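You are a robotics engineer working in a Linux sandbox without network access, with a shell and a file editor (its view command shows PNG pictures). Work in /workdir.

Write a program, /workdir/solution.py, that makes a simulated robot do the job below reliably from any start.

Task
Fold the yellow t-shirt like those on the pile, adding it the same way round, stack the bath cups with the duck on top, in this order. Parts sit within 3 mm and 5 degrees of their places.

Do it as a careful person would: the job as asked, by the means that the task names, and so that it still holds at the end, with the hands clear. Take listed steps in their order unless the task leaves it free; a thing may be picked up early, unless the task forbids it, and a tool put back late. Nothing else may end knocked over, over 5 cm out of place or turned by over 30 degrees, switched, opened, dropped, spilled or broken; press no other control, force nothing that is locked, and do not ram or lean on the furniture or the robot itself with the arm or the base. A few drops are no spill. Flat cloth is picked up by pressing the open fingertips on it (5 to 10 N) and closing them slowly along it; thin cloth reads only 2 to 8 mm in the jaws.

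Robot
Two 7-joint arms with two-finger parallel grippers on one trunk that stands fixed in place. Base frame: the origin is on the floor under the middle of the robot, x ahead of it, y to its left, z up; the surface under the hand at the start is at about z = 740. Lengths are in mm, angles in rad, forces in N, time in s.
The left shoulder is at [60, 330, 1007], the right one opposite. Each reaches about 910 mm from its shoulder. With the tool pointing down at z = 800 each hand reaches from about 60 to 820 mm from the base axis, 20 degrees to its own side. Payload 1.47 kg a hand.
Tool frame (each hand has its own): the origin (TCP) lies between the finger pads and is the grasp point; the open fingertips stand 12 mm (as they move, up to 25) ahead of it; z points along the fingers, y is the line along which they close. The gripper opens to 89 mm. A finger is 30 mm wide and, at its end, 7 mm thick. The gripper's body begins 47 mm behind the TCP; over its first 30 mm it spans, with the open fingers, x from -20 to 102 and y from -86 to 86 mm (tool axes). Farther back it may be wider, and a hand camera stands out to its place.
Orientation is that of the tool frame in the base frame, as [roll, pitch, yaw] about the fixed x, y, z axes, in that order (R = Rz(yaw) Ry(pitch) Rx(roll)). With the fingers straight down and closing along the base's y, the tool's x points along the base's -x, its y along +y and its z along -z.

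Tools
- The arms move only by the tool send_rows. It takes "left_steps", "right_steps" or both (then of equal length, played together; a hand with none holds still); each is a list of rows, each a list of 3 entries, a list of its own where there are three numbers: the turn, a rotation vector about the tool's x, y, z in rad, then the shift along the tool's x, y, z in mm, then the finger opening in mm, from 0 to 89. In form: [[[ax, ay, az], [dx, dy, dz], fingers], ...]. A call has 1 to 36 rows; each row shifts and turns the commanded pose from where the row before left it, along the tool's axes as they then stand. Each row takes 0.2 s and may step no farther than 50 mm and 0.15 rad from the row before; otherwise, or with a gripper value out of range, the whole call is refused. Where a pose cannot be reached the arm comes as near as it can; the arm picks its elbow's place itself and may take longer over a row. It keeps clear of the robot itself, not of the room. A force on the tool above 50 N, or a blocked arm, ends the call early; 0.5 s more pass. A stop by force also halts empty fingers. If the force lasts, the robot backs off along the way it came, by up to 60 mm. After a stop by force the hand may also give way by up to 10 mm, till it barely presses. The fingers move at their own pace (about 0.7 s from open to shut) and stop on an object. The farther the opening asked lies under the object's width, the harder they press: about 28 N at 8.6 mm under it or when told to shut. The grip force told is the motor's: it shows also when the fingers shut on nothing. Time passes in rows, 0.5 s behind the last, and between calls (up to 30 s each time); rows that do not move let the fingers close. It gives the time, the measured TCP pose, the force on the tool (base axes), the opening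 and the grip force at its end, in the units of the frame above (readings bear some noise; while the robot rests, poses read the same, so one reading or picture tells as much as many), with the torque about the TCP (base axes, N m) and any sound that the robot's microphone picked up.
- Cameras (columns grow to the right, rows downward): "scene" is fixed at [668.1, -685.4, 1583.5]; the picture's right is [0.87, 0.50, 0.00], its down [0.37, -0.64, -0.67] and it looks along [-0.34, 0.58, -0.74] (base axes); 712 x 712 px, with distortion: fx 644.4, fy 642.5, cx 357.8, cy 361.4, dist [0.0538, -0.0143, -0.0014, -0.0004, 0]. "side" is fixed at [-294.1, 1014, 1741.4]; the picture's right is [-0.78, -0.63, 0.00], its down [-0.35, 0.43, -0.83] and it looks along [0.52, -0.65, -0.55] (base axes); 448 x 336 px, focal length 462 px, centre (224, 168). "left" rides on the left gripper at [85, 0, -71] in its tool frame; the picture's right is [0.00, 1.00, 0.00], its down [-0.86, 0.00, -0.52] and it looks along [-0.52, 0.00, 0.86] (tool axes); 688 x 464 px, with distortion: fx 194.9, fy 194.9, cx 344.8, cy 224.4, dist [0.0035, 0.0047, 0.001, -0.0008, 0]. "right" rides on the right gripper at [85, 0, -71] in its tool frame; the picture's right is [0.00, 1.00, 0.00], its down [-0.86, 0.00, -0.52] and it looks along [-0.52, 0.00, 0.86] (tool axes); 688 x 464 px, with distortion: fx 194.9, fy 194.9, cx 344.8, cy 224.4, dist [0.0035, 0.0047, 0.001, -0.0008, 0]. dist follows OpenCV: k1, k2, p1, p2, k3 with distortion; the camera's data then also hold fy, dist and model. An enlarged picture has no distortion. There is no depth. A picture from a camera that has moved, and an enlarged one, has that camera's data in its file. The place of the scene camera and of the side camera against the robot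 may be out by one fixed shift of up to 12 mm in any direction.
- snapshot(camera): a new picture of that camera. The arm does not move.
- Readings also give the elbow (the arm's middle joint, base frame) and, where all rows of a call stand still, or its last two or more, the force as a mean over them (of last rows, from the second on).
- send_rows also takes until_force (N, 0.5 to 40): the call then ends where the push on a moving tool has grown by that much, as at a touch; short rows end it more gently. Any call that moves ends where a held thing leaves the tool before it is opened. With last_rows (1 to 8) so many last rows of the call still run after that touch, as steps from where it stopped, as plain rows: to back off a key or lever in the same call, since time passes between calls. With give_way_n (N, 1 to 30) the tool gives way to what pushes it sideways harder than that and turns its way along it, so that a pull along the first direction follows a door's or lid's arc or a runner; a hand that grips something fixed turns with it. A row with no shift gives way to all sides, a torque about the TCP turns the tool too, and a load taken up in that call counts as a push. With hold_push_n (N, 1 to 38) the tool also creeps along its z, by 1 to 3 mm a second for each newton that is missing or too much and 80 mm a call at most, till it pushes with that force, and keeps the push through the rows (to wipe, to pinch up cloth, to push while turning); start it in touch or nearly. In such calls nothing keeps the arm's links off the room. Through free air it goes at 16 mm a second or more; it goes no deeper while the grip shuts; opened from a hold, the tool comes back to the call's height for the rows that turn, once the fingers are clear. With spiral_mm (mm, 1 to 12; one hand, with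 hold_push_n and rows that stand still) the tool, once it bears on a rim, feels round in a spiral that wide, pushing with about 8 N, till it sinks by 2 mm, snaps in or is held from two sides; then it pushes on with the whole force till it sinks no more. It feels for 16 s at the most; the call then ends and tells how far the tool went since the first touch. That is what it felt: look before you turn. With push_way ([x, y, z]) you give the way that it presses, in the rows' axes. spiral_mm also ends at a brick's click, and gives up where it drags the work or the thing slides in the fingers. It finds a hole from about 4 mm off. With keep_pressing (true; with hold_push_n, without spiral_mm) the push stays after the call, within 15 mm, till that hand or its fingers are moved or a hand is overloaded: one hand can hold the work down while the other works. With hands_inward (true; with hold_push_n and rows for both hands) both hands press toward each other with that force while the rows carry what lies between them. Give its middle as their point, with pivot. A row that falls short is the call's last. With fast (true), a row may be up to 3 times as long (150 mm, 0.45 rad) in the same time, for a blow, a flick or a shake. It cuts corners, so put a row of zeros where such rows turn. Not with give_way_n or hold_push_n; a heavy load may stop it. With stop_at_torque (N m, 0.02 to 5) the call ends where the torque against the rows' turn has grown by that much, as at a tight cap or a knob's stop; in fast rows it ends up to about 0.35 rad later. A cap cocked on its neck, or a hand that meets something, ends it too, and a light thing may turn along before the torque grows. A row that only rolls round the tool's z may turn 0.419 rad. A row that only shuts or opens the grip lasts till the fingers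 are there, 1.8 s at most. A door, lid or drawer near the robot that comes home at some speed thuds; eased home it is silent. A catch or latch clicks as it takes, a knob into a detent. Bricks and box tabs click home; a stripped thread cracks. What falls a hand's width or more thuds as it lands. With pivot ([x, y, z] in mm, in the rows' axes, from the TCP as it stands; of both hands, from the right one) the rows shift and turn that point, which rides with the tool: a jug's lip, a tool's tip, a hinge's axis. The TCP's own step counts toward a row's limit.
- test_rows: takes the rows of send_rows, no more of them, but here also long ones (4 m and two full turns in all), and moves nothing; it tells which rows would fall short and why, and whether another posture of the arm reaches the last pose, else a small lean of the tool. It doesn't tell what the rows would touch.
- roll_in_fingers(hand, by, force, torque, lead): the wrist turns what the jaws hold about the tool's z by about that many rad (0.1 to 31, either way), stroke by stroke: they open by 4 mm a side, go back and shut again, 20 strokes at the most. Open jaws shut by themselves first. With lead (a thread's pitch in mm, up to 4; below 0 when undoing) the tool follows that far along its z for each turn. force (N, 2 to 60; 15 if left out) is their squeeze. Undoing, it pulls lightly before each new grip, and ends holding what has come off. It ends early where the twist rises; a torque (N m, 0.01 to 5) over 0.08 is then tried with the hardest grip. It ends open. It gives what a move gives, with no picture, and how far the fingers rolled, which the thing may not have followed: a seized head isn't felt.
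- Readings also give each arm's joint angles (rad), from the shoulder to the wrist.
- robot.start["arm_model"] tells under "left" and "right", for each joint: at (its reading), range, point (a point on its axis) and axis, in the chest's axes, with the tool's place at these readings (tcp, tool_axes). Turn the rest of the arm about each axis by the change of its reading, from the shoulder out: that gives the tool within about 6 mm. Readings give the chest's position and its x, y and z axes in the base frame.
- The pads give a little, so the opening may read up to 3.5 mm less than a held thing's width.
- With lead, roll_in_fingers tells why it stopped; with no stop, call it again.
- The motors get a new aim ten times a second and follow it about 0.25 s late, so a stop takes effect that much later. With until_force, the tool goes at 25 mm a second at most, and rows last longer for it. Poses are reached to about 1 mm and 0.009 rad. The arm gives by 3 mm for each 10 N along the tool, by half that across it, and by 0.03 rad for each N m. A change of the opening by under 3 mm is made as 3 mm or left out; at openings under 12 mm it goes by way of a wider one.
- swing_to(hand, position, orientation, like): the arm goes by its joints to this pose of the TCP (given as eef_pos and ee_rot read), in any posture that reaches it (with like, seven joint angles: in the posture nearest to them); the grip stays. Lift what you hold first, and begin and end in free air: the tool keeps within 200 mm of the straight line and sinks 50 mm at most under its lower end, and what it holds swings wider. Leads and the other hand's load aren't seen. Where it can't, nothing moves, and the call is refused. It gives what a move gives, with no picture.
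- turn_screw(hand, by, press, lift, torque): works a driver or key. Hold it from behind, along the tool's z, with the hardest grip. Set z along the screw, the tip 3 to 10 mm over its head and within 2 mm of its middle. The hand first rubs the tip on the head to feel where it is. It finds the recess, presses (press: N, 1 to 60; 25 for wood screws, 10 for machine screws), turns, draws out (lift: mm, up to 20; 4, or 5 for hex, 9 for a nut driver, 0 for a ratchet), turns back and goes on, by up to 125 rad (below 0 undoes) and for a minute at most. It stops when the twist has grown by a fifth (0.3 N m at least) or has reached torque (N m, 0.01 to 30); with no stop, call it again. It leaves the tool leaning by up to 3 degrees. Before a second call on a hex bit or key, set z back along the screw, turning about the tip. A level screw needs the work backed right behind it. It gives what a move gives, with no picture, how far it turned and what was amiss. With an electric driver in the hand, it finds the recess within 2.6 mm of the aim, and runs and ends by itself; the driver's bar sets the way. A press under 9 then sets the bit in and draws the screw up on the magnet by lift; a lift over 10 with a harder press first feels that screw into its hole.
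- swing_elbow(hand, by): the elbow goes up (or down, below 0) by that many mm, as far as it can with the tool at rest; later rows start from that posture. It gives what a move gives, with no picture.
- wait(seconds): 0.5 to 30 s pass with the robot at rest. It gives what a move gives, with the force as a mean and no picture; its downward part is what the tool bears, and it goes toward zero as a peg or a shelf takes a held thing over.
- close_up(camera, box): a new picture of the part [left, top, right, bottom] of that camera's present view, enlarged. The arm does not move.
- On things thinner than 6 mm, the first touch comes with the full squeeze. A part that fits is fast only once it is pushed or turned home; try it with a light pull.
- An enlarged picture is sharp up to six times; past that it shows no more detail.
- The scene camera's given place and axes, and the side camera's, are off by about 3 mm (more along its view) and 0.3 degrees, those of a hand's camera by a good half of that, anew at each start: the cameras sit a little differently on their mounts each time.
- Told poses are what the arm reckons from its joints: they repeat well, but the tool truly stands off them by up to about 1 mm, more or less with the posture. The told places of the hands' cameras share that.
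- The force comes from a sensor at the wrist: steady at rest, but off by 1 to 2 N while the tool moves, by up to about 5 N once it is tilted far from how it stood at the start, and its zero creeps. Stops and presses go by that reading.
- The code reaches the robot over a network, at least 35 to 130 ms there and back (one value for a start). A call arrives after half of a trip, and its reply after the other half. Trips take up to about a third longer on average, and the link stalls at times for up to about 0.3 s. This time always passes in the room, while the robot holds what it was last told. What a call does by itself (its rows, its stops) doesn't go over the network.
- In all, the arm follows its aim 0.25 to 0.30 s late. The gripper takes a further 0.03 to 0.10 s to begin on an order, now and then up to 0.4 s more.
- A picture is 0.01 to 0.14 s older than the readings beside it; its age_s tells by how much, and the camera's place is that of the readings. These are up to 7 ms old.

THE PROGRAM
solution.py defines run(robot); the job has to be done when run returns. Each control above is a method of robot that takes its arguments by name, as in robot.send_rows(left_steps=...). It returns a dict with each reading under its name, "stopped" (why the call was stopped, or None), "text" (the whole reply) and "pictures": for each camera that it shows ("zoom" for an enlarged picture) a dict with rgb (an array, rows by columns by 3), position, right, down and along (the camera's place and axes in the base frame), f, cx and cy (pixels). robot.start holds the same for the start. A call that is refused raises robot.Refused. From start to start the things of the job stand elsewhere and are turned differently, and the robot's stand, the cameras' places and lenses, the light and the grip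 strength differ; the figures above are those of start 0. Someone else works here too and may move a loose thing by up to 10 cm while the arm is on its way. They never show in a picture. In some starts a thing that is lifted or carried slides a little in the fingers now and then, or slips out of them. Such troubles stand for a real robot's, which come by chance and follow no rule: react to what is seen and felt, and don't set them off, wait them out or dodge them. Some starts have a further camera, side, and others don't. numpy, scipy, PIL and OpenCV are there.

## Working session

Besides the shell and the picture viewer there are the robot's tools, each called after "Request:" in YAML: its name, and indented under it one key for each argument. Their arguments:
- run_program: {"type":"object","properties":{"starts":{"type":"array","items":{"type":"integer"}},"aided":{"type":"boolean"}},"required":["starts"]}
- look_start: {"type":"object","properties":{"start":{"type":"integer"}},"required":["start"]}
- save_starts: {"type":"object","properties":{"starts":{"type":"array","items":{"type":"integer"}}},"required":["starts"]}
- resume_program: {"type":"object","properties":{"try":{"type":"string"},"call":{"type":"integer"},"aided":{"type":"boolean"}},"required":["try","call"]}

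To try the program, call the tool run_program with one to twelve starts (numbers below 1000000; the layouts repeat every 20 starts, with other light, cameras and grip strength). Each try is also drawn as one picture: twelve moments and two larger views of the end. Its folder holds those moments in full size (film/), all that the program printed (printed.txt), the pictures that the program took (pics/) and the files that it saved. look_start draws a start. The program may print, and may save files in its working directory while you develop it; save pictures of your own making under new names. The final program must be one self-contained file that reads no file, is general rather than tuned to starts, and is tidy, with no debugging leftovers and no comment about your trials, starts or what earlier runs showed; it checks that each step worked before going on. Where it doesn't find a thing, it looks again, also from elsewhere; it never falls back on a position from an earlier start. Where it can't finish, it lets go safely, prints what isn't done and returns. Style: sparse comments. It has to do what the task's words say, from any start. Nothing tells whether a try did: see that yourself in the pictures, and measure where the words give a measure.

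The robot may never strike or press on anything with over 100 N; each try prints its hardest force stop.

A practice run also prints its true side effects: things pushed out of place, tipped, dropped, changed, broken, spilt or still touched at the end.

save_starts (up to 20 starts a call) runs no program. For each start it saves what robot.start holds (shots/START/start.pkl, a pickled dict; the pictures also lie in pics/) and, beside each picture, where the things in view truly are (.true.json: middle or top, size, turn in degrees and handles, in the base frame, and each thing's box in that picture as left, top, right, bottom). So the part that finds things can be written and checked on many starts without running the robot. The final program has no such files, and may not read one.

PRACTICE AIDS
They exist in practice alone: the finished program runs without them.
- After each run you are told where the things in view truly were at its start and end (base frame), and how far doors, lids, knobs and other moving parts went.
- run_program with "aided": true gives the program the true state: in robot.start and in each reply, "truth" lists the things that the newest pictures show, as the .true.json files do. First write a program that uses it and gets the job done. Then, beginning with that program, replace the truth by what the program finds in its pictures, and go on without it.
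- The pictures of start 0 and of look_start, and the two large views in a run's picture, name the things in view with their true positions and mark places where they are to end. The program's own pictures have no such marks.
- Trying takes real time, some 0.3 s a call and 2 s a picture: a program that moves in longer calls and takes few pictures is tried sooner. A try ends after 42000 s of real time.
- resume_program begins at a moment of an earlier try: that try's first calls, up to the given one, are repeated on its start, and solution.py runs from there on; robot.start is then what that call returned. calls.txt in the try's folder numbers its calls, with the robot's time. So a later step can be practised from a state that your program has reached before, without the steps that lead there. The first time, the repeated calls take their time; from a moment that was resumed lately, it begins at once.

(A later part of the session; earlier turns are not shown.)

View /workdir/v/sc0.jpg

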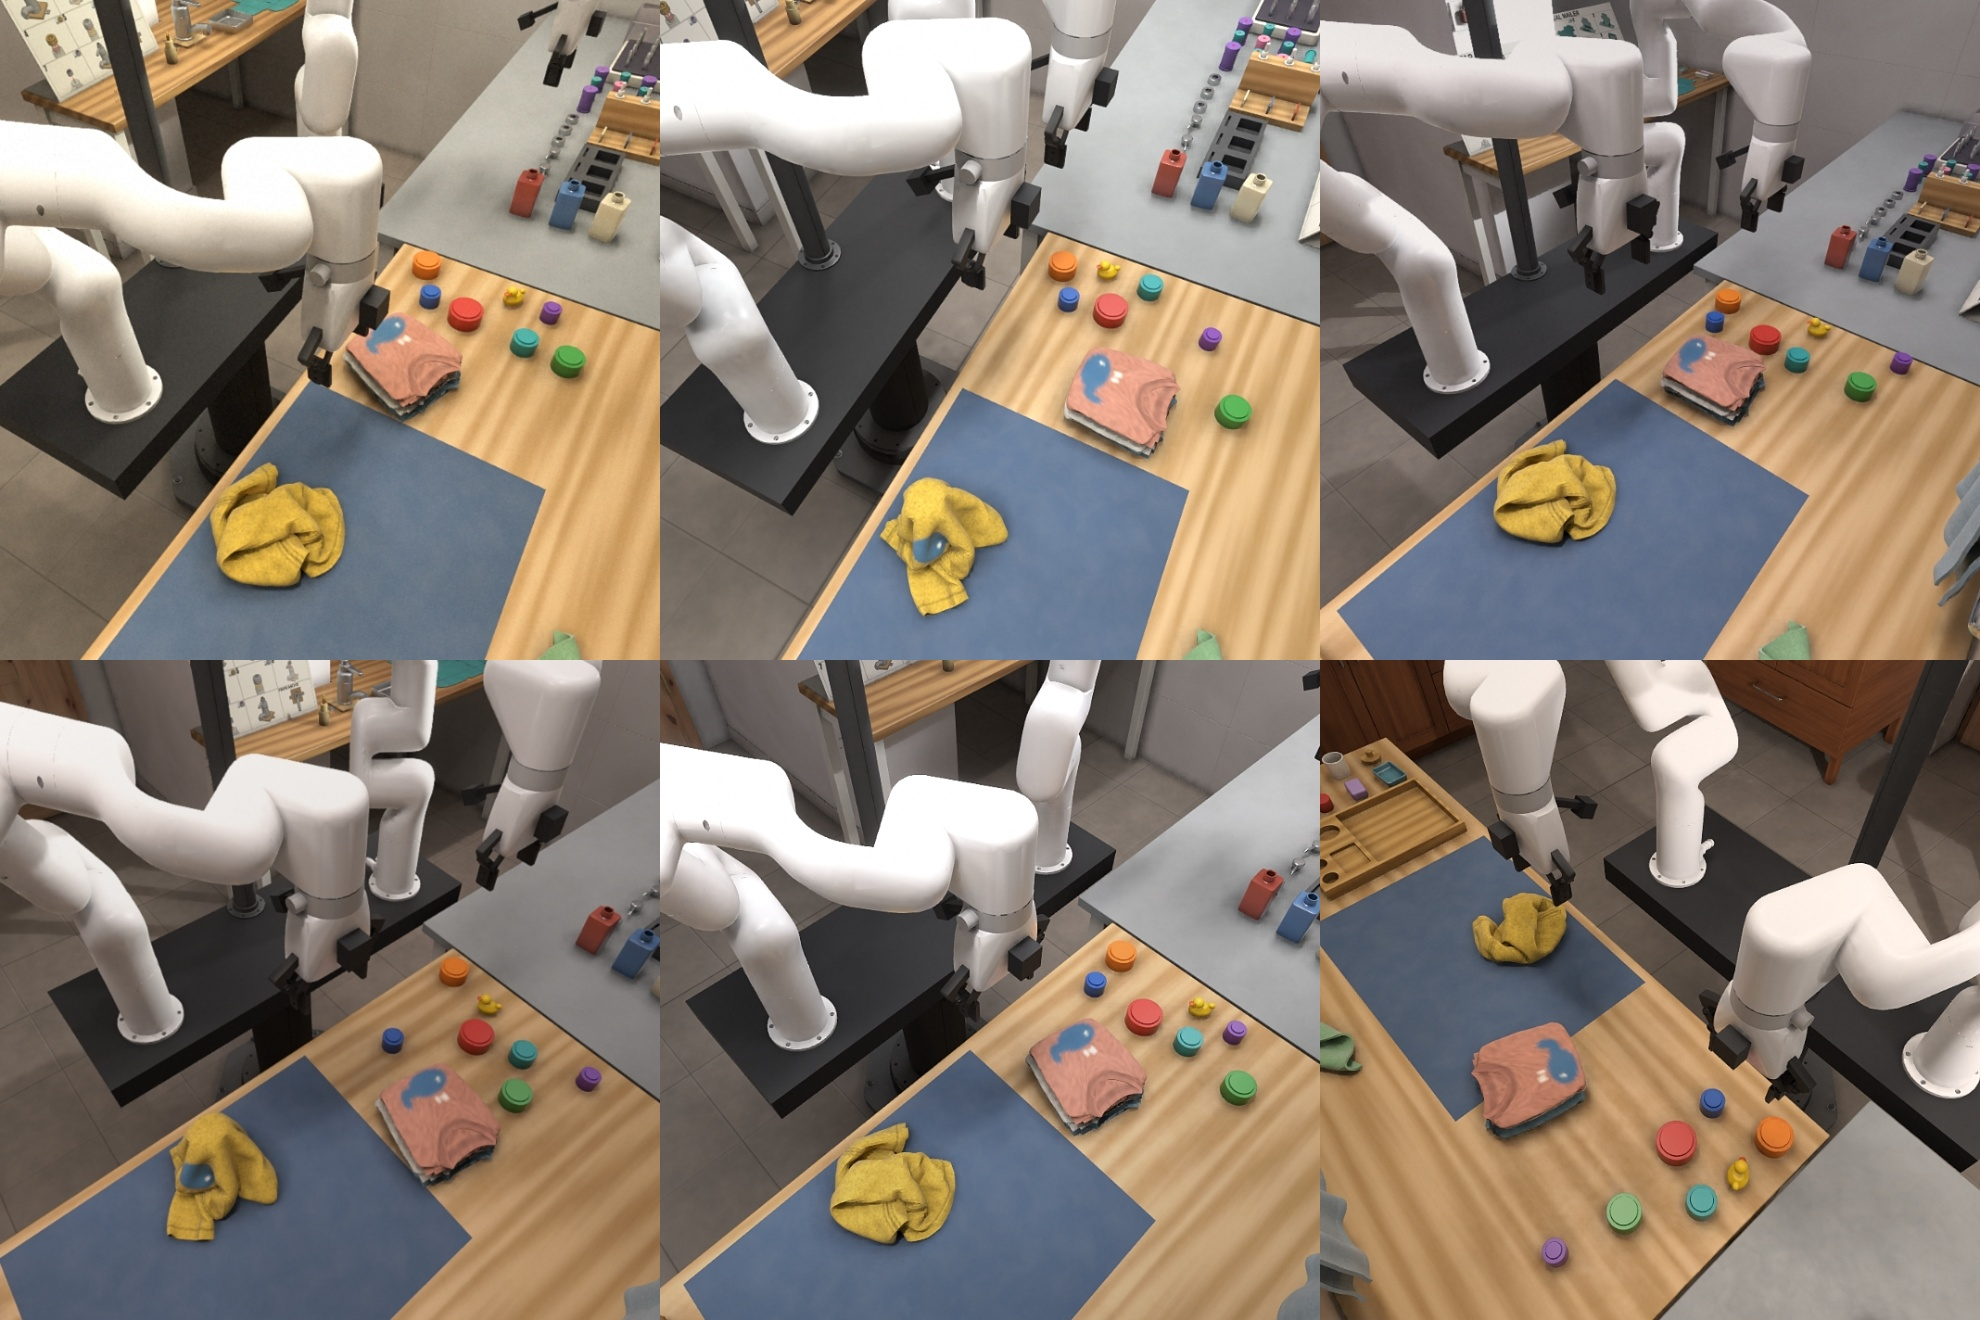

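View /workdir/v/sc1.jpg

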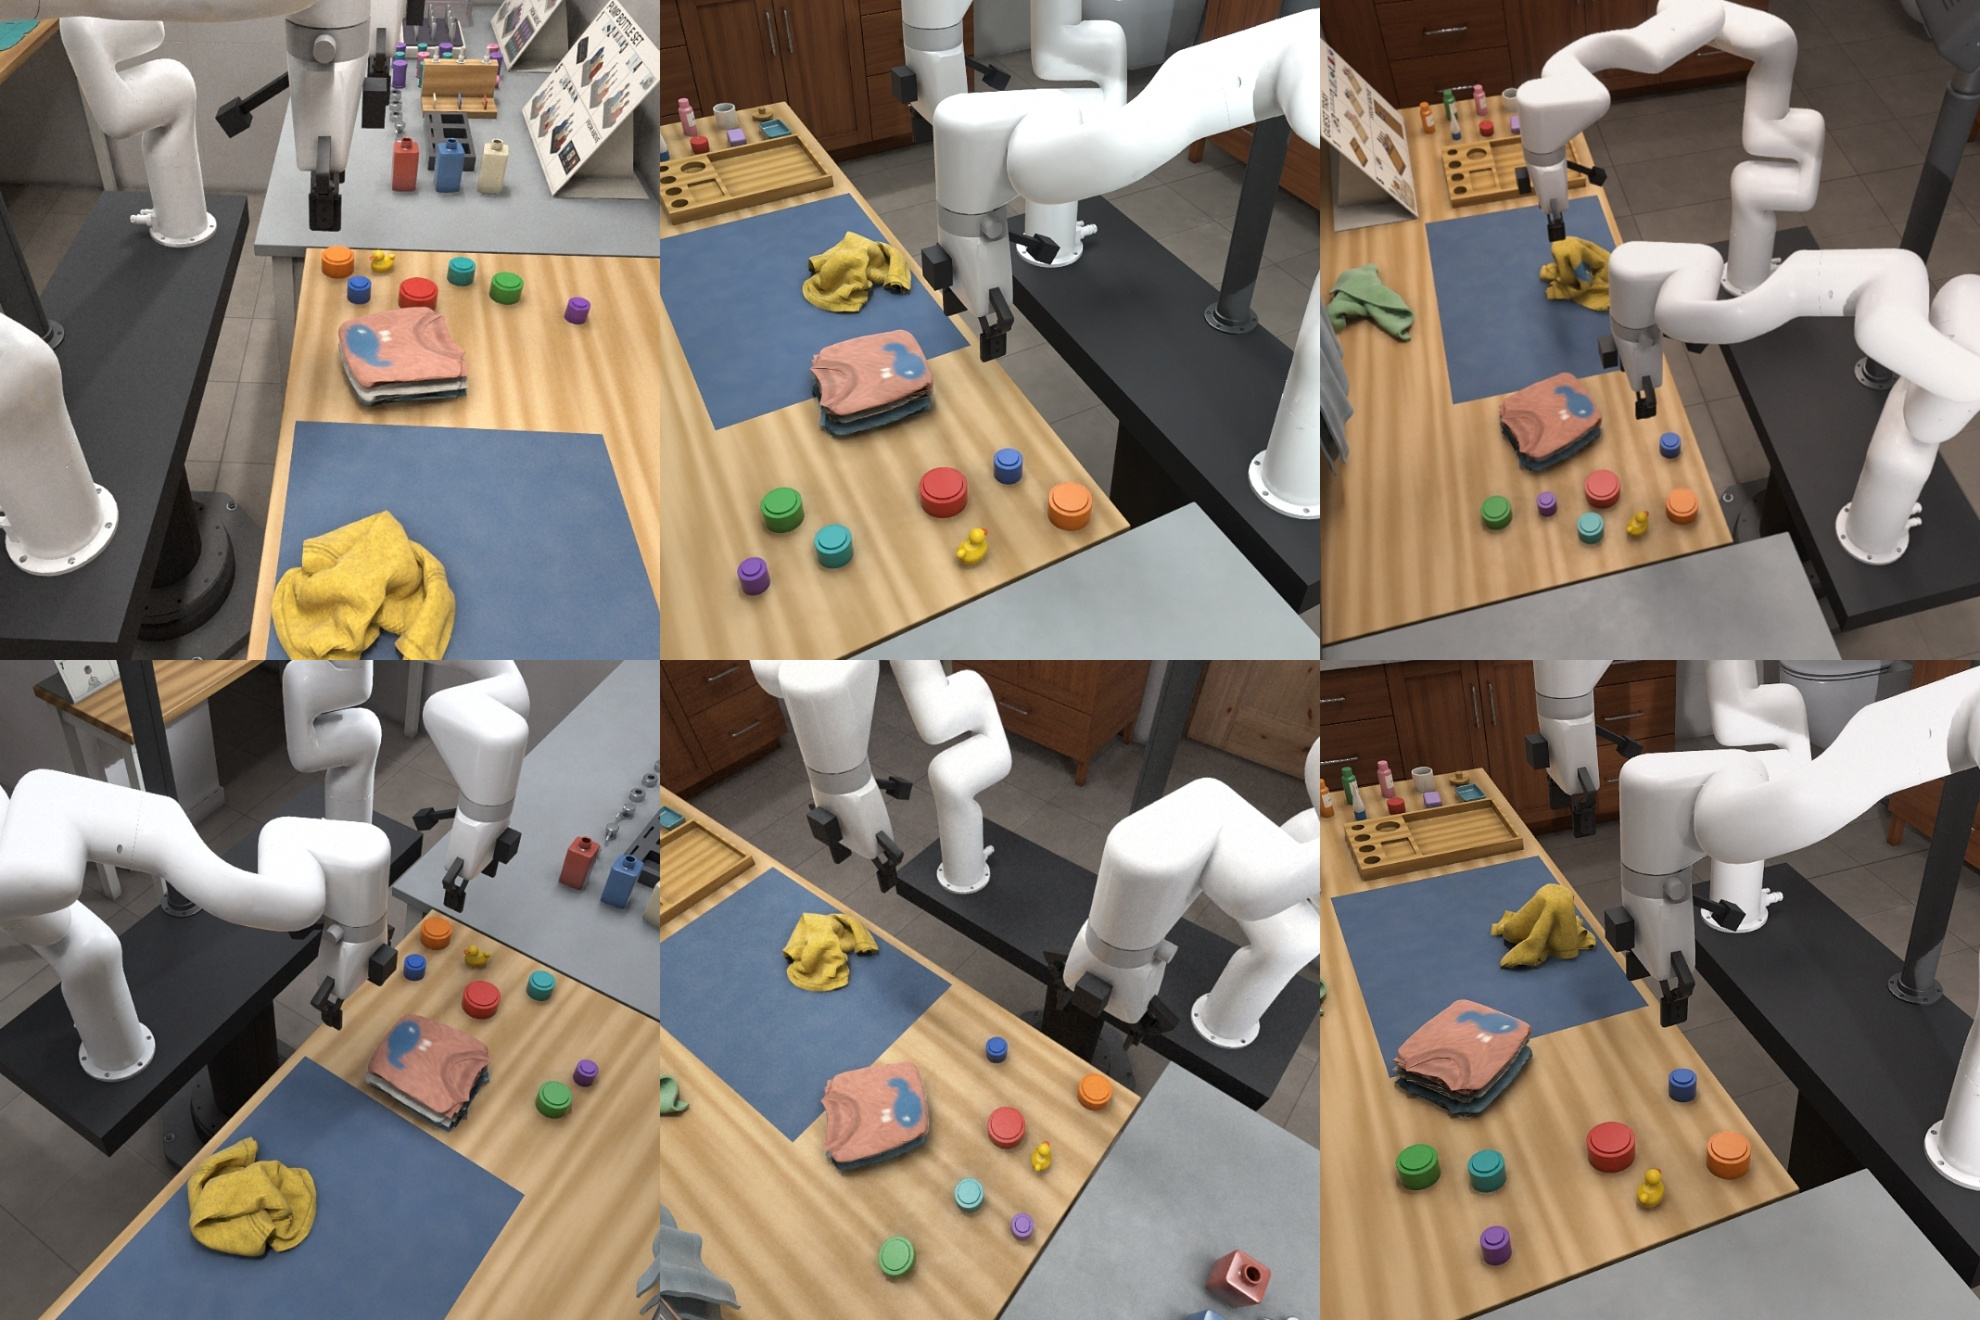

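View /workdir/v/sc2.jpg

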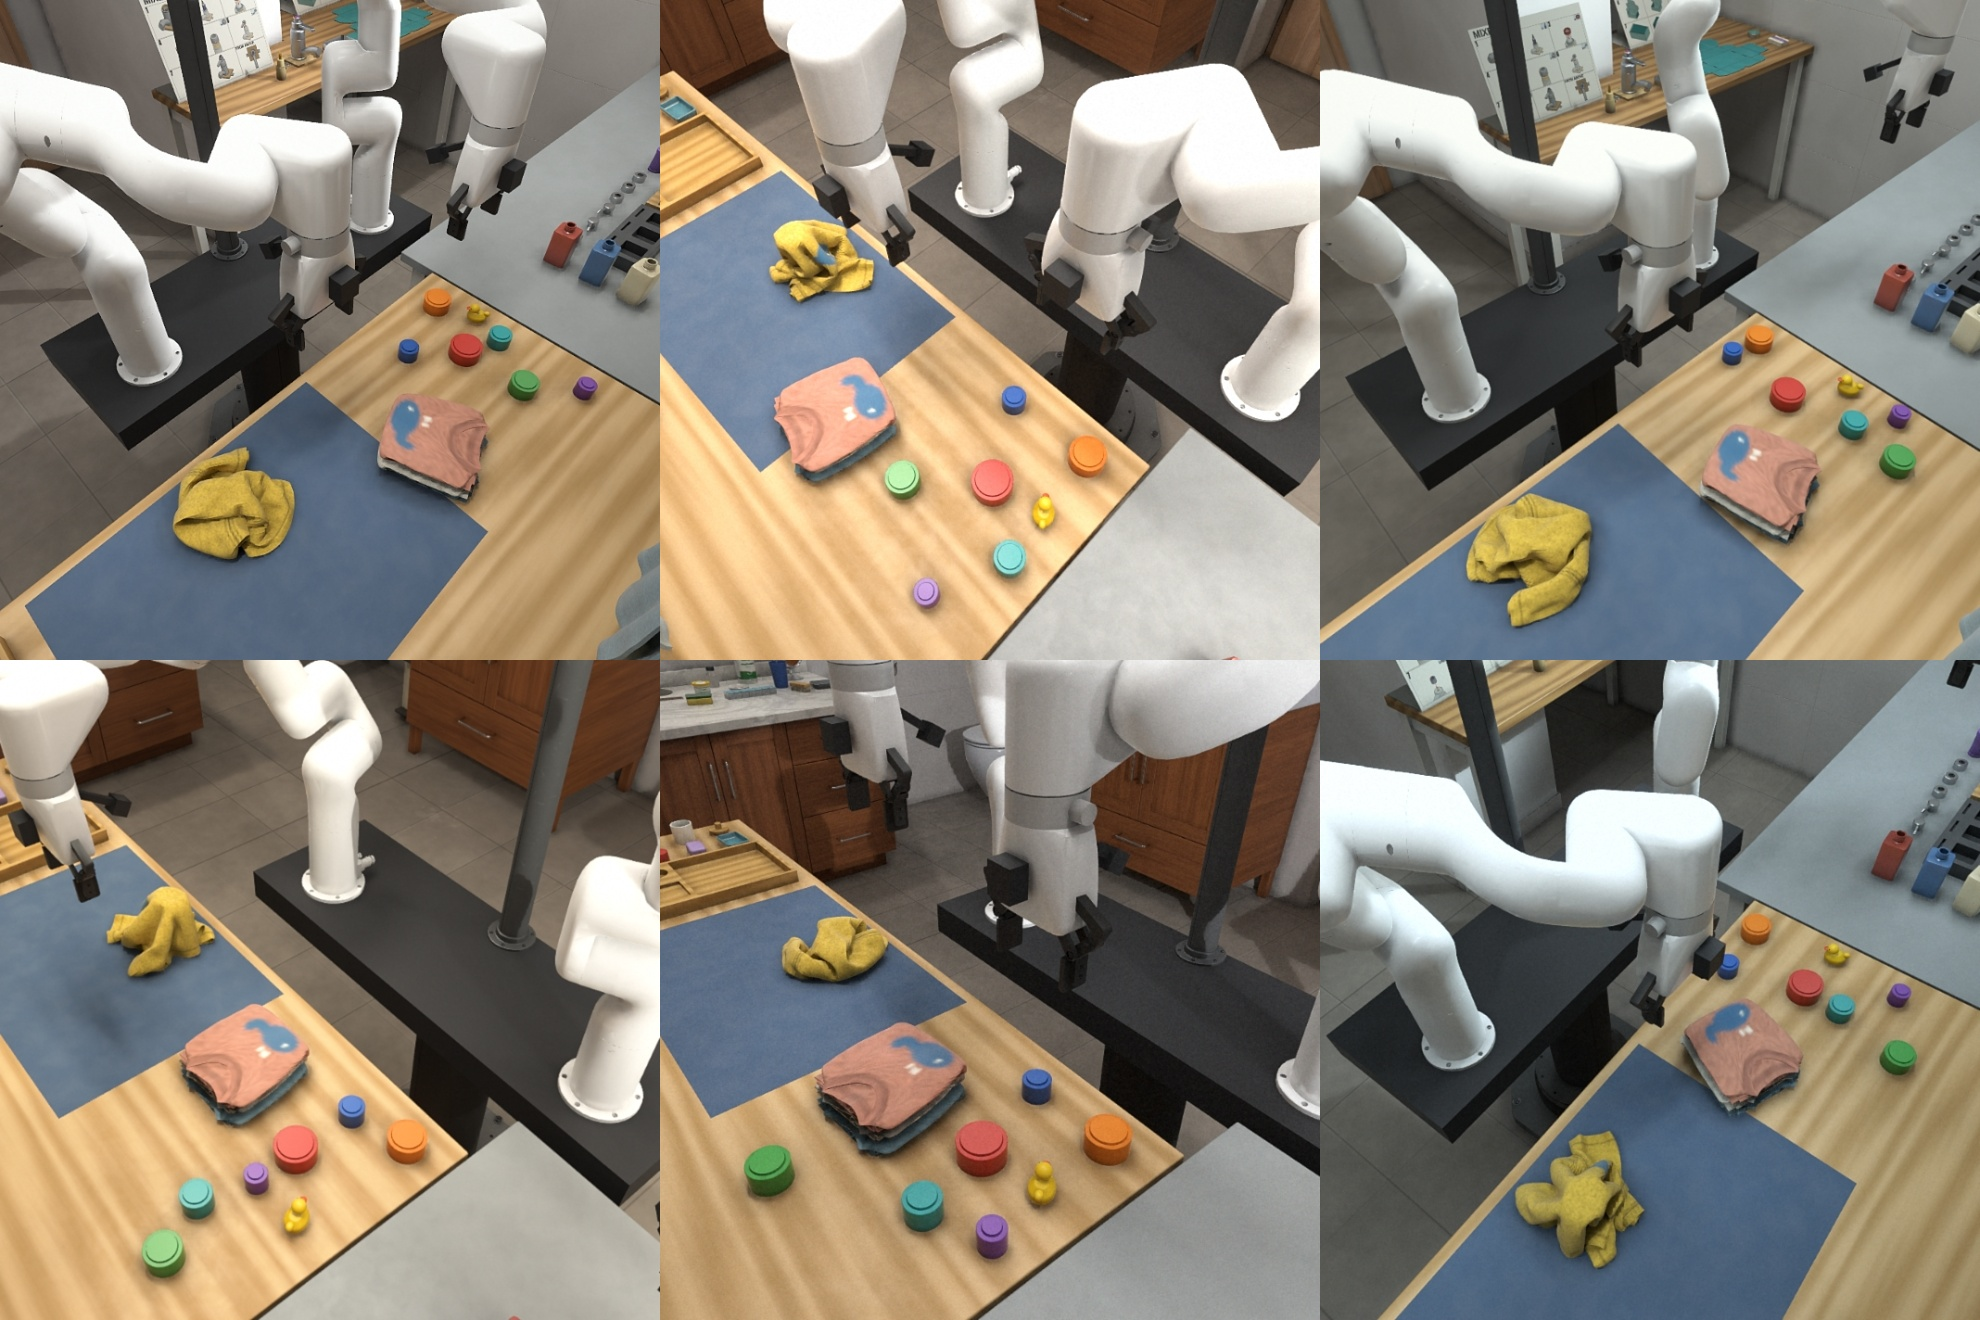

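```bash
cd /workdir; python3 -c "
import json,glob,pickle
for i in range(20):
    T={}
    for f in glob.glob(f'shots/{i}/pics/*.true.json'):
        for t in json.load(open(f))['things']:
            T.setdefault(t['name'],t)
    d=pickle.load(open(f'shots/{i}/start.pkl','rb'))
    print(i,list(d['pictures']),d['left_eef_pos'],d['right_eef_pos'],d['chest position'],d['pictures']['scene']['position'])
    for n,t in sorted(T.items()):
        if 'shirt' in n: print('   ',n,t['centre'],t.get('size'),t.get('yaw'),t.get('foot_top_z'),t.get('lies_open'),t.get('top_z'))
    print('    ',' '.join(f'{n.split()[0]}{[int(x) for x in t[\"centre\"][:2]]}/{int(t[\"size\"][0])}' for n,t in sorted(T.items()) if 'cup' in n or 'duck' in n))
"
```

```text
0 ['scene', 'right', 'left', 'side'] [453.8, 663.1, 999.0] [436.6, -253.8, 999.3] [-0.1, -0.0, 1007.0] [ 668.1 -685.4 1583.5]
    folded cream t-shirt [451.0, -65.0, 770.0] [163.0, 178.0, 20.0] -108.0 [758.0, 782.0] None None
    folded pink t-shirt [453.0, -49.0, 790.0] [163.0, 178.0, 20.0] -110.0 [780.0, 800.0] None None
    yellow t-shirt [416.0, -413.0, 762.0] None None None 0.28 808.0
     blue[422, 141]/42 green[700, 110]/54 orange[378, 224]/60 purple[639, 215]/36 teal[620, 116]/48 toy[564, 225]/33
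1 ['scene', 'right', 'left', 'side'] [363.0, 147.1, 1093.6] [370.2, -127.2, 1110.6] [0.1, -0.1, 1007.1] [ 598.8 -581.5 1675.2]
    folded blue t-shirt [594.0, -52.0, 750.0] [163.0, 178.0, 20.0] -89.0 [738.0, 762.0] None None
    folded cream t-shirt [589.0, -56.0, 770.0] [163.0, 178.0, 20.0] -87.0 [758.0, 782.0] None None
    folded pink t-shirt [585.0, -51.0, 790.0] [163.0, 178.0, 20.0] -88.0 [780.0, 800.0] None None
    yellow t-shirt [412.0, -392.0, 773.0] None None None 0.24 849.0
     blue[417, 119]/42 green[765, 19]/54 orange[372, 194]/60 purple[690, 151]/36 red[500, 130]/66 teal[551, 220]/48 toy[459, 225]/33
2 ['scene', 'right', 'left', 'side'] [430.4, 169.5, 1010.2] [409.4, -215.4, 1078.1] [0.1, 0.1, 1007.1] [ 843.1 -678.5 1500. ]
    folded blue t-shirt [492.0, -35.0, 750.0] [163.0, 178.0, 20.0] -83.0 [738.0, 762.0] None None
    folded cream t-shirt [488.0, -41.0, 770.0] [163.0, 178.0, 20.0] -80.0 [758.0, 782.0] None None
    folded pink t-shirt [483.0, -39.0, 790.0] [163.0, 178.0, 20.0] -81.0 [780.0, 800.0] None None
    yellow t-shirt [416.0, -413.0, 762.0] None None None 0.28 808.0
     blue[384, 113]/42 green[710, 124]/54 orange[366, 196]/60 purple[748, 238]/36 red[500, 130]/66 teal[582, 116]/48 toy[571, 234]/33
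3 ['scene', 'right', 'left', 'side'] [421.5, 191.0, 1077.6] [429.6, -172.3, 1071.0] [-0.0, -0.2, 1006.9] [ 799.3 -459.3 1628.8]
    folded blue t-shirt [586.0, -71.0, 750.0] [163.0, 178.0, 20.0] -102.0 [738.0, 762.0] None None
    folded cream t-shirt [580.0, -75.0, 770.0] [163.0, 178.0, 20.0] -99.0 [758.0, 782.0] None None
    folded pink t-shirt [580.0, -60.0, 790.0] [163.0, 178.0, 20.0] -100.0 [780.0, 800.0] None None
    yellow t-shirt [412.0, -392.0, 773.0] None None None 0.24 849.0
     blue[407, 0]/42 green[628, 88]/54 orange[359, 221]/60 purple[688, 217]/36 red[500, 130]/66 teal[581, 168]/48 toy[465, 208]/33
4 ['scene', 'right', 'left', 'side'] [450.1, 667.4, 1044.6] [426.1, -181.6, 1073.2] [0.1, 0.0, 1007.0] [ 754.8 -515.  1721.3]
    folded cream t-shirt [506.0, -59.0, 770.0] [163.0, 178.0, 20.0] -102.0 [758.0, 782.0] None None
    folded pink t-shirt [507.0, -43.0, 790.0] [163.0, 178.0, 20.0] -103.0 [780.0, 800.0] None None
    yellow t-shirt [416.0, -413.0, 762.0] None None None 0.28 808.0
     blue[388, 123]/42 green[702, 131]/54 orange[377, 214]/60 purple[635, 222]/36 teal[588, 145]/48 toy[561, 224]/33
5 ['scene', 'right', 'left', 'side'] [429.2, 173.2, 999.2] [436.0, -246.6, 1019.8] [-0.0, -0.2, 1007.0] [ 735.2  348.  1661.8]
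    folded blue t-shirt [614.0, -125.0, 750.0] [163.0, 178.0, 20.0] -110.0 [738.0, 762.0] None None
    folded cream t-shirt [607.0, -129.0, 770.0] [163.0, 178.0, 20.0] -108.0 [758.0, 782.0] None None
    folded pink t-shirt [608.0, -113.0, 790.0] [163.0, 178.0, 20.0] -109.0 [780.0, 800.0] None None
    yellow t-shirt [424.0, -397.0, 762.0] None None None 0.28 808.0
     blue[409, 121]/42 green[631, 156]/54 orange[377, 227]/60 purple[738, 130]/36 red[500, 130]/66 teal[535, 222]/48 toy[464, 231]/33
6 ['scene', 'right', 'left', 'side'] [417.4, 199.4, 1083.5] [365.6, -140.2, 1095.7] [0.0, -0.1, 1006.9] [ 403.4 -789.6 1470.4]
    folded blue t-shirt [476.0, -28.0, 750.0] [163.0, 178.0, 20.0] -74.0 [738.0, 762.0] None None
    folded cream t-shirt [472.0, -36.0, 770.0] [163.0, 178.0, 20.0] -71.0 [758.0, 782.0] None None
    folded pink t-shirt [468.0, -34.0, 790.0] [163.0, 178.0, 20.0] -72.0 [780.0, 800.0] None None
    yellow t-shirt [424.0, -397.0, 762.0] None None None 0.28 808.0
     blue[401, 141]/42 green[649, 159]/54 orange[362, 220]/60 purple[756, 105]/36 red[500, 130]/66 teal[578, 204]/48 toy[441, 224]/33
7 ['scene', 'right', 'left', 'side'] [446.1, 122.2, 1015.7] [355.4, -164.7, 1098.2] [-0.0, 0.0, 1006.9] [ 814.5  854.7 1678.5]
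    folded blue t-shirt [514.0, -117.0, 750.0] [163.0, 178.0, 20.0] -100.0 [738.0, 762.0] None None
    folded cream t-shirt [508.0, -121.0, 770.0] [163.0, 178.0, 20.0] -97.0 [758.0, 782.0] None None
    folded pink t-shirt [507.0, -108.0, 790.0] [163.0, 178.0, 20.0] -98.0 [780.0, 800.0] None None
    yellow t-shirt [416.0, -413.0, 762.0] None None None 0.28 808.0
     blue[400, 129]/42 green[700, 58]/54 orange[362, 230]/60 purple[762, 142]/36 red[500, 130]/66 teal[660, 145]/48 toy[508, 230]/33
8 ['scene', 'right', 'left', 'side'] [437.3, 152.4, 1058.4] [487.4, -303.1, 1035.1] [-0.0, -0.0, 1006.9] [ 637.8  978.7 2143.6]
    folded blue t-shirt [571.0, -28.0, 750.0] [163.0, 178.0, 20.0] -75.0 [738.0, 762.0] None None
    folded cream t-shirt [567.0, -36.0, 770.0] [163.0, 178.0, 20.0] -73.0 [758.0, 782.0] None None
    folded pink t-shirt [562.0, -34.0, 790.0] [163.0, 178.0, 20.0] -74.0 [780.0, 800.0] None None
    yellow t-shirt [428.0, -417.0, 773.0] None None None 0.24 849.0
     blue[355, 70]/42 green[692, 129]/54 orange[371, 202]/60 purple[603, 135]/36 red[500, 130]/66 teal[538, 202]/48 toy[457, 217]/33
9 ['scene', 'right', 'left', 'side'] [448.3, 115.1, 1014.0] [431.5, -167.5, 1005.4] [-0.1, -0.1, 1007.0] [ 840.6 -745.6 1881.1]
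    folded blue t-shirt [520.0, -55.0, 750.0] [163.0, 178.0, 20.0] -85.0 [738.0, 762.0] None None
    folded cream t-shirt [515.0, -60.0, 770.0] [163.0, 178.0, 20.0] -82.0 [758.0, 782.0] None None
    folded pink t-shirt [511.0, -57.0, 790.0] [163.0, 178.0, 20.0] -84.0 [780.0, 800.0] None None
    yellow t-shirt [416.0, -413.0, 762.0] None None None 0.28 808.0
     blue[364, 123]/42 green[698, 21]/54 orange[349, 219]/60 purple[716, 99]/36 red[500, 130]/66 teal[568, 223]/48 toy[441, 214]/33
10 ['scene', 'right', 'left', 'side'] [416.1, 201.7, 1080.9] [412.8, -209.8, 1091.4] [-0.1, -0.0, 1007.1] [ 785.9  318.5 1662. ]
    folded blue t-shirt [625.0, -61.0, 750.0] [163.0, 178.0, 20.0] -131.0 [738.0, 762.0] None None
    folded cream t-shirt [617.0, -63.0, 770.0] [163.0, 178.0, 20.0] -128.0 [758.0, 782.0] None None
    folded pink t-shirt [622.0, -58.0, 790.0] [163.0, 178.0, 20.0] -129.0 [780.0, 800.0] None None
    yellow t-shirt [416.0, -413.0, 762.0] None None None 0.28 808.0
     blue[391, 25]/42 green[759, 122]/54 orange[351, 214]/60 purple[611, 245]/36 red[500, 130]/66 teal[625, 151]/48 toy[506, 208]/33
11 ['scene', 'right', 'left', 'side'] [440.7, 141.4, 1005.2] [407.8, -218.8, 1067.2] [-0.2, 0.0, 1006.9] [ 793.   885.1 1638.5]
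    folded blue t-shirt [634.0, -113.0, 750.0] [163.0, 178.0, 20.0] -56.0 [738.0, 762.0] None None
    folded cream t-shirt [633.0, -121.0, 770.0] [163.0, 178.0, 20.0] -53.0 [758.0, 782.0] None None
    folded pink t-shirt [629.0, -114.0, 790.0] [163.0, 178.0, 20.0] -54.0 [780.0, 800.0] None None
    yellow t-shirt [412.0, -392.0, 773.0] None None None 0.24 849.0
     blue[361, 62]/42 green[740, 58]/54 orange[364, 208]/60 purple[684, 219]/36 red[500, 130]/66 teal[661, 102]/48 toy[483, 220]/33
12 ['scene', 'right', 'left', 'side'] [438.7, 147.0, 1039.9] [418.8, -197.3, 1031.8] [-0.0, -0.1, 1006.9] [ 795.7 -555.9 1599.8]
    folded blue t-shirt [594.0, -88.0, 750.0] [163.0, 178.0, 20.0] -66.0 [738.0, 762.0] None None
    folded cream t-shirt [592.0, -97.0, 770.0] [163.0, 178.0, 20.0] -64.0 [758.0, 782.0] None None
    folded pink t-shirt [588.0, -94.0, 790.0] [163.0, 178.0, 20.0] -65.0 [780.0, 800.0] None None
    yellow t-shirt [416.0, -413.0, 762.0] None None None 0.28 808.0
     blue[420, 47]/42 green[630, 135]/54 orange[376, 199]/60 purple[716, 210]/36 red[500, 130]/66 teal[531, 205]/48 toy[460, 230]/33
13 ['scene', 'right', 'left', 'side'] [365.6, 139.9, 1076.9] [436.5, -154.6, 1043.3] [-0.0, 0.0, 1007.1] [ 708.1  339.4 1634.4]
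    folded blue t-shirt [608.0, -133.0, 750.0] [163.0, 178.0, 20.0] -107.0 [738.0, 762.0] None None
    folded cream t-shirt [602.0, -138.0, 770.0] [163.0, 178.0, 20.0] -104.0 [758.0, 782.0] None None
    folded pink t-shirt [603.0, -121.0, 790.0] [163.0, 178.0, 20.0] -105.0 [780.0, 800.0] None None
    yellow t-shirt [428.0, -417.0, 773.0] None None None 0.24 849.0
     blue[375, 56]/42 green[593, 29]/54 orange[365, 206]/60 purple[674, 176]/36 red[500, 130]/66 teal[562, 226]/48 toy[479, 216]/33
14 ['scene', 'right', 'left', 'side'] [358.7, 596.8, 1086.6] [435.4, -157.7, 1060.7] [0.3, -0.0, 1007.1] [ 832.3 -557.3 1628.8]
    folded blue t-shirt [592.0, -53.0, 750.0] [163.0, 178.0, 20.0] -73.0 [738.0, 762.0] None None
    folded cream t-shirt [588.0, -61.0, 770.0] [163.0, 178.0, 20.0] -70.0 [758.0, 782.0] None None
    folded pink t-shirt [584.0, -59.0, 790.0] [163.0, 178.0, 20.0] -71.0 [780.0, 800.0] None None
    yellow t-shirt [424.0, -397.0, 762.0] None None None 0.28 808.0
     blue[356, 136]/42 green[721, 148]/54 orange[368, 207]/60 purple[673, 238]/36 teal[626, 159]/48 toy[570, 234]/33
15 ['scene', 'right', 'left', 'side'] [459.6, 656.5, 1111.3] [566.3, -308.2, 1018.2] [0.0, -0.0, 1007.1] [ 856.8  658.9 1745.2]
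    folded blue t-shirt [479.0, -39.0, 750.0] [163.0, 178.0, 20.0] -89.0 [738.0, 762.0] None None
    folded cream t-shirt [474.0, -43.0, 770.0] [163.0, 178.0, 20.0] -86.0 [758.0, 782.0] None None
    folded pink t-shirt [470.0, -38.0, 790.0] [163.0, 178.0, 20.0] -87.0 [780.0, 800.0] None None
    yellow t-shirt [412.0, -392.0, 773.0] None None None 0.24 849.0
     blue[394, 129]/42 green[728, 149]/54 orange[365, 220]/60 purple[572, 134]/36 teal[653, 108]/48 toy[564, 216]/33
16 ['scene', 'right', 'left', 'side'] [436.9, 152.7, 1019.7] [419.1, -196.9, 1072.4] [-0.1, 0.0, 1006.9] [ 823.6  568.7 1380.5]
    folded blue t-shirt [541.0, -19.0, 750.0] [163.0, 178.0, 20.0] -85.0 [738.0, 762.0] None None
    folded cream t-shirt [537.0, -24.0, 770.0] [163.0, 178.0, 20.0] -82.0 [758.0, 782.0] None None
    folded pink t-shirt [532.0, -22.0, 790.0] [163.0, 178.0, 20.0] -83.0 [780.0, 800.0] None None
    yellow t-shirt [424.0, -397.0, 762.0] None None None 0.28 808.0
     blue[374, 90]/42 green[717, 0]/54 orange[368, 216]/60 purple[566, 235]/36 red[500, 130]/66 teal[603, 156]/48 toy[480, 219]/33
17 ['scene', 'right', 'left', 'side'] [457.2, 659.8, 1110.1] [422.0, -191.4, 1032.5] [0.0, 0.1, 1006.9] [ 677.9 -580.6 1679.3]
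    folded blue t-shirt [489.0, -79.0, 750.0] [163.0, 178.0, 20.0] -113.0 [738.0, 762.0] None None
    folded cream t-shirt [482.0, -84.0, 770.0] [163.0, 178.0, 20.0] -111.0 [758.0, 782.0] None None
    folded pink t-shirt [484.0, -69.0, 790.0] [163.0, 178.0, 20.0] -112.0 [780.0, 800.0] None None
    yellow t-shirt [428.0, -417.0, 773.0] None None None 0.24 849.0
     blue[358, 88]/42 green[699, 92]/54 orange[351, 202]/60 purple[647, 216]/36 teal[575, 125]/48 toy[511, 235]/33
18 ['scene', 'right', 'left', 'side'] [361.4, 148.9, 1103.3] [488.3, -215.5, 998.5] [0.0, -0.0, 1006.9] [ 554.9  437.  1612.1]
    folded blue t-shirt [458.0, -51.0, 750.0] [163.0, 178.0, 20.0] -88.0 [738.0, 762.0] None None
    folded cream t-shirt [453.0, -56.0, 770.0] [163.0, 178.0, 20.0] -85.0 [758.0, 782.0] None None
    folded pink t-shirt [449.0, -52.0, 790.0] [163.0, 178.0, 20.0] -86.0 [780.0, 800.0] None None
    yellow t-shirt [416.0, -413.0, 762.0] None None None 0.28 808.0
     blue[392, 87]/42 green[674, 22]/54 orange[365, 193]/60 purple[600, 204]/36 red[500, 130]/66 teal[596, 114]/48 toy[459, 224]/33
19 ['scene', 'right', 'left', 'side'] [416.3, 201.1, 1077.3] [437.8, -242.9, 1089.6] [0.1, -0.1, 1006.9] [ 559.2  478.5 1621.4]
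    folded blue t-shirt [636.0, -108.0, 750.0] [163.0, 178.0, 20.0] -93.0 [738.0, 762.0] None None
    folded cream t-shirt [631.0, -112.0, 770.0] [163.0, 178.0, 20.0] -90.0 [758.0, 782.0] None None
    folded pink t-shirt [629.0, -104.0, 790.0] [163.0, 178.0, 20.0] -91.0 [780.0, 800.0] None None
    yellow t-shirt [412.0, -392.0, 773.0] None None None 0.24 849.0
     blue[467, 46]/42 green[726, 167]/54 orange[367, 207]/60 purple[551, 223]/36 red[500, 130]/66 teal[615, 122]/48 toy[460, 220]/33
```

```bash
cd /workdir; cat > solution.py <<'E'
import numpy as np, time
def run(robot):
    print(robot.start.keys()); print(robot.start.get('truth'))
    print([a for a in dir(robot) if not a.startswith('_')])
    import inspect
    for a in dir(robot):
        if not a.startswith('_') and callable(getattr(robot,a)):
            try: print(a, inspect.signature(getattr(robot,a)))
            except Exception as e: print(a,e)
    for box in ([140,400,330,590],[180,570,350,710],[60,340,320,600]):
        t=time.time()
        r=robot.close_up(camera='scene',box=box)
        print(time.time()-t, r['text'], {k:(v if k!='rgb' else v.shape) for k,v in r['pictures']['zoom'].items()})
    t=time.time()
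    r=robot.send_rows(right_steps=[[[0,0,0],[0,0,10],89]]*3)
    print(time.time()-t, r['text'], list(r.get('pictures',{})), r.keys())
    t=time.time()
    r=robot.snapshot(camera='right')
    print(time.time()-t, r['text'], list(r.get('pictures',{})), r.keys())
    t=time.time()
    r=robot.wait(seconds=5)
    print(time.time()-t, r['text'], list(r.get('pictures',{})), r.keys())
    r=robot.test_rows(right_steps=[[[0,0,0],[0,400,10],89]]*3)
    print(r)
    r=robot.test_rows(left_steps=[[[0,0,0],[0,-100,10],89]]*9)
    print(r)
E
```

```text
(no output)
```

Request:
run_program:
  starts: [7]
  aided: true

```text
start 7: the program ran to its end; ended at 7 s after 8 calls; force stops 0; side effects: none; picture: runs/002_start7/film.png
truly, at the start (base frame, mm): yellow t-shirt middle [416.0, -413.0, 762.0], its own corners (two of the hem, then the upper outer ends) [[443.0, -366.0, 742.0], [473.0, -426.0, 742.0], [445.0, -461.0, 741.0], [350.0, -335.0, 741.0]], the middle of its top edge [423.0, -442.0, 770.0], 28% lying open; orange bath cup middle [362.0, 230.0, 756.0], turned 77.0 degrees; green bath cup middle [700.0, 58.0, 756.0], turned 115.0 degrees; teal bath cup middle [660.0, 145.0, 756.0], turned 56.0 degrees; blue bath cup middle [400.0, 129.0, 756.0], turned 122.0 degrees; purple bath cup middle [762.0, 142.0, 756.0], turned 81.0 degrees; toy duck middle [508.0, 230.0, 760.0], turned -73.0 degrees; red bath cup middle [500.0, 130.0, 756.0], turned 90.0 degrees; folded pink t-shirt middle [507.0, -108.0, 790.0], turned -98.0 degrees; folded cream t-shirt middle [508.0, -121.0, 770.0], turned -97.0 degrees; folded blue t-shirt middle [514.0, -117.0, 750.0], turned -100.0 degrees
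truly, at the end (base frame, mm): yellow t-shirt middle [416.0, -413.0, 762.0], its own corners (two of the hem, then the upper outer ends) [[443.0, -366.0, 742.0], [473.0, -426.0, 742.0], [445.0, -461.0, 741.0], [350.0, -335.0, 741.0]], the middle of its top edge [423.0, -442.0, 770.0], 28% lying open; orange bath cup middle [362.0, 230.0, 756.0], turned 77.0 degrees; green bath cup middle [700.0, 58.0, 756.0], turned 115.0 degrees; teal bath cup middle [660.0, 145.0, 756.0], turned 56.0 degrees; blue bath cup middle [400.0, 129.0, 756.0], turned 122.0 degrees; purple bath cup middle [762.0, 142.0, 756.0], turned 81.0 degrees; toy duck middle [508.0, 230.0, 760.0], turned -73.0 degrees; red bath cup middle [500.0, 130.0, 756.0], turned 90.0 degrees; folded pink t-shirt middle [507.0, -108.0, 790.0], turned -98.0 degrees; folded cream t-shirt middle [508.0, -121.0, 770.0], turned -97.0 degrees; folded blue t-shirt middle [514.0, -117.0, 750.0], turned -100.0 degrees
ntre': [508.0, -121.0, 770.0], 'size': [163.0, 178.0, 20.0], 'yaw': -97.0, 'tilt': 0, 'foot_top_z': [758.0, 782.0]}, {'name': 'folded blue t-shirt', 'centre': [514.0, -117.0, 750.0], 'size': [163.0, 178.0, 20.0], 'yaw': -100.0, 'tilt': 0, 'foot_top_z': [738.0, 762.0]}], 'pictures': {}}
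{'stopped': None, 'text': 'left hand would fall short: row 3, 4, 5, 6, 7, 8, 9 (row 3: the arm would meet the other arm; short by 56.0 mm and 0.0 rad; no clear posture reaches the last pose from here)', 'left hand would fall short': 'row 3, 4, 5, 6, 7, 8, 9 (row 3: the arm would meet the other arm; short by 56.0 mm and 0.0 rad; no clear posture reaches the last pose from here)', 'truth': [{'name': 'yellow t-shirt', 'centre': [416.0, -413.0, 762.0], 'corners': [[353.0, -323.0, 749.0], [381.0, -489.0, 755.0], [485.0, -462.0, 759.0], [489.0, -333.0, 744.0]], 'top_z': 808.0, 'own_corners': [[443.0, -366.0, 742.0], [473.0, -426.0, 742.0], [445.0, -461.0, 741.0], [350.0, -335.0, 741.0]], 'lies_open': 0.28, 'neck': [423.0, -442.0, 770.0]}, {'name': 'orange bath cup', 'centre': [362.0, 230.0, 756.0], 'size': [60.0, 58.0, 33.0], 'yaw': 77.0, 'tilt': 0, 'foot_top_z': [740.0, 773.0]}, {'name': 'green bath cup', 'centre': [700.0, 58.0, 756.0], 'size': [54.0, 52.0, 33.0], 'yaw': 115.0, 'tilt': 0, 'foot_top_z': [740.0, 773.0]}, {'name': 'teal bath cup', 'centre': [660.0, 145.0, 756.0], 'size': [48.0, 46.0, 33.0], 'yaw': 56.0, 'tilt': 0, 'foot_top_z': [740.0, 773.0]}, {'name': 'blue bath cup', 'centre': [400.0, 129.0, 756.0], 'size': [42.0, 41.0, 33.0], 'yaw': 122.0, 'tilt': 0, 'foot_top_z': [740.0, 773.0]}, {'name': 'purple bath cup', 'centre': [762.0, 142.0, 756.0], 'size': [36.0, 35.0, 33.0], 'yaw': 81.0, 'tilt': 0, 'foot_top_z': [740.0, 773.0]}, {'name': 'toy duck', 'centre': [508.0, 230.0, 760.0], 'size': [33.0, 51.0, 41.0], 'yaw': -73.0, 'tilt': 0, 'foot_top_z': [740.0, 781.0]}, {'name': 'red bath cup', 'centre': [500.0, 130.0, 756.0], 'size': [66.0, 64.0, 33.0], 'yaw': 90.0, 'tilt': 0, 'foot_top_z': [740.0, 773.0]}, {'name': 'folded pink t-shirt', 'centre': [507.0, -108.0, 790.0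], 'size': [163.0, 178.0, 20.0], 'yaw': -98.0, 'tilt': 0, 'foot_top_z': [780.0, 800.0]}, {'name': 'folded cream t-shirt', 'centre': [508.0, -121.0, 770.0], 'size': [163.0, 178.0, 20.0], 'yaw': -97.0, 'tilt': 0, 'foot_top_z': [758.0, 782.0]}, {'name': 'folded blue t-shirt', 'centre': [514.0, -117.0, 750.0], 'size': [163.0, 178.0, 20.0], 'yaw': -100.0, 'tilt': 0, 'foot_top_z': [738.0, 762.0]}], 'pictures': {}}
```

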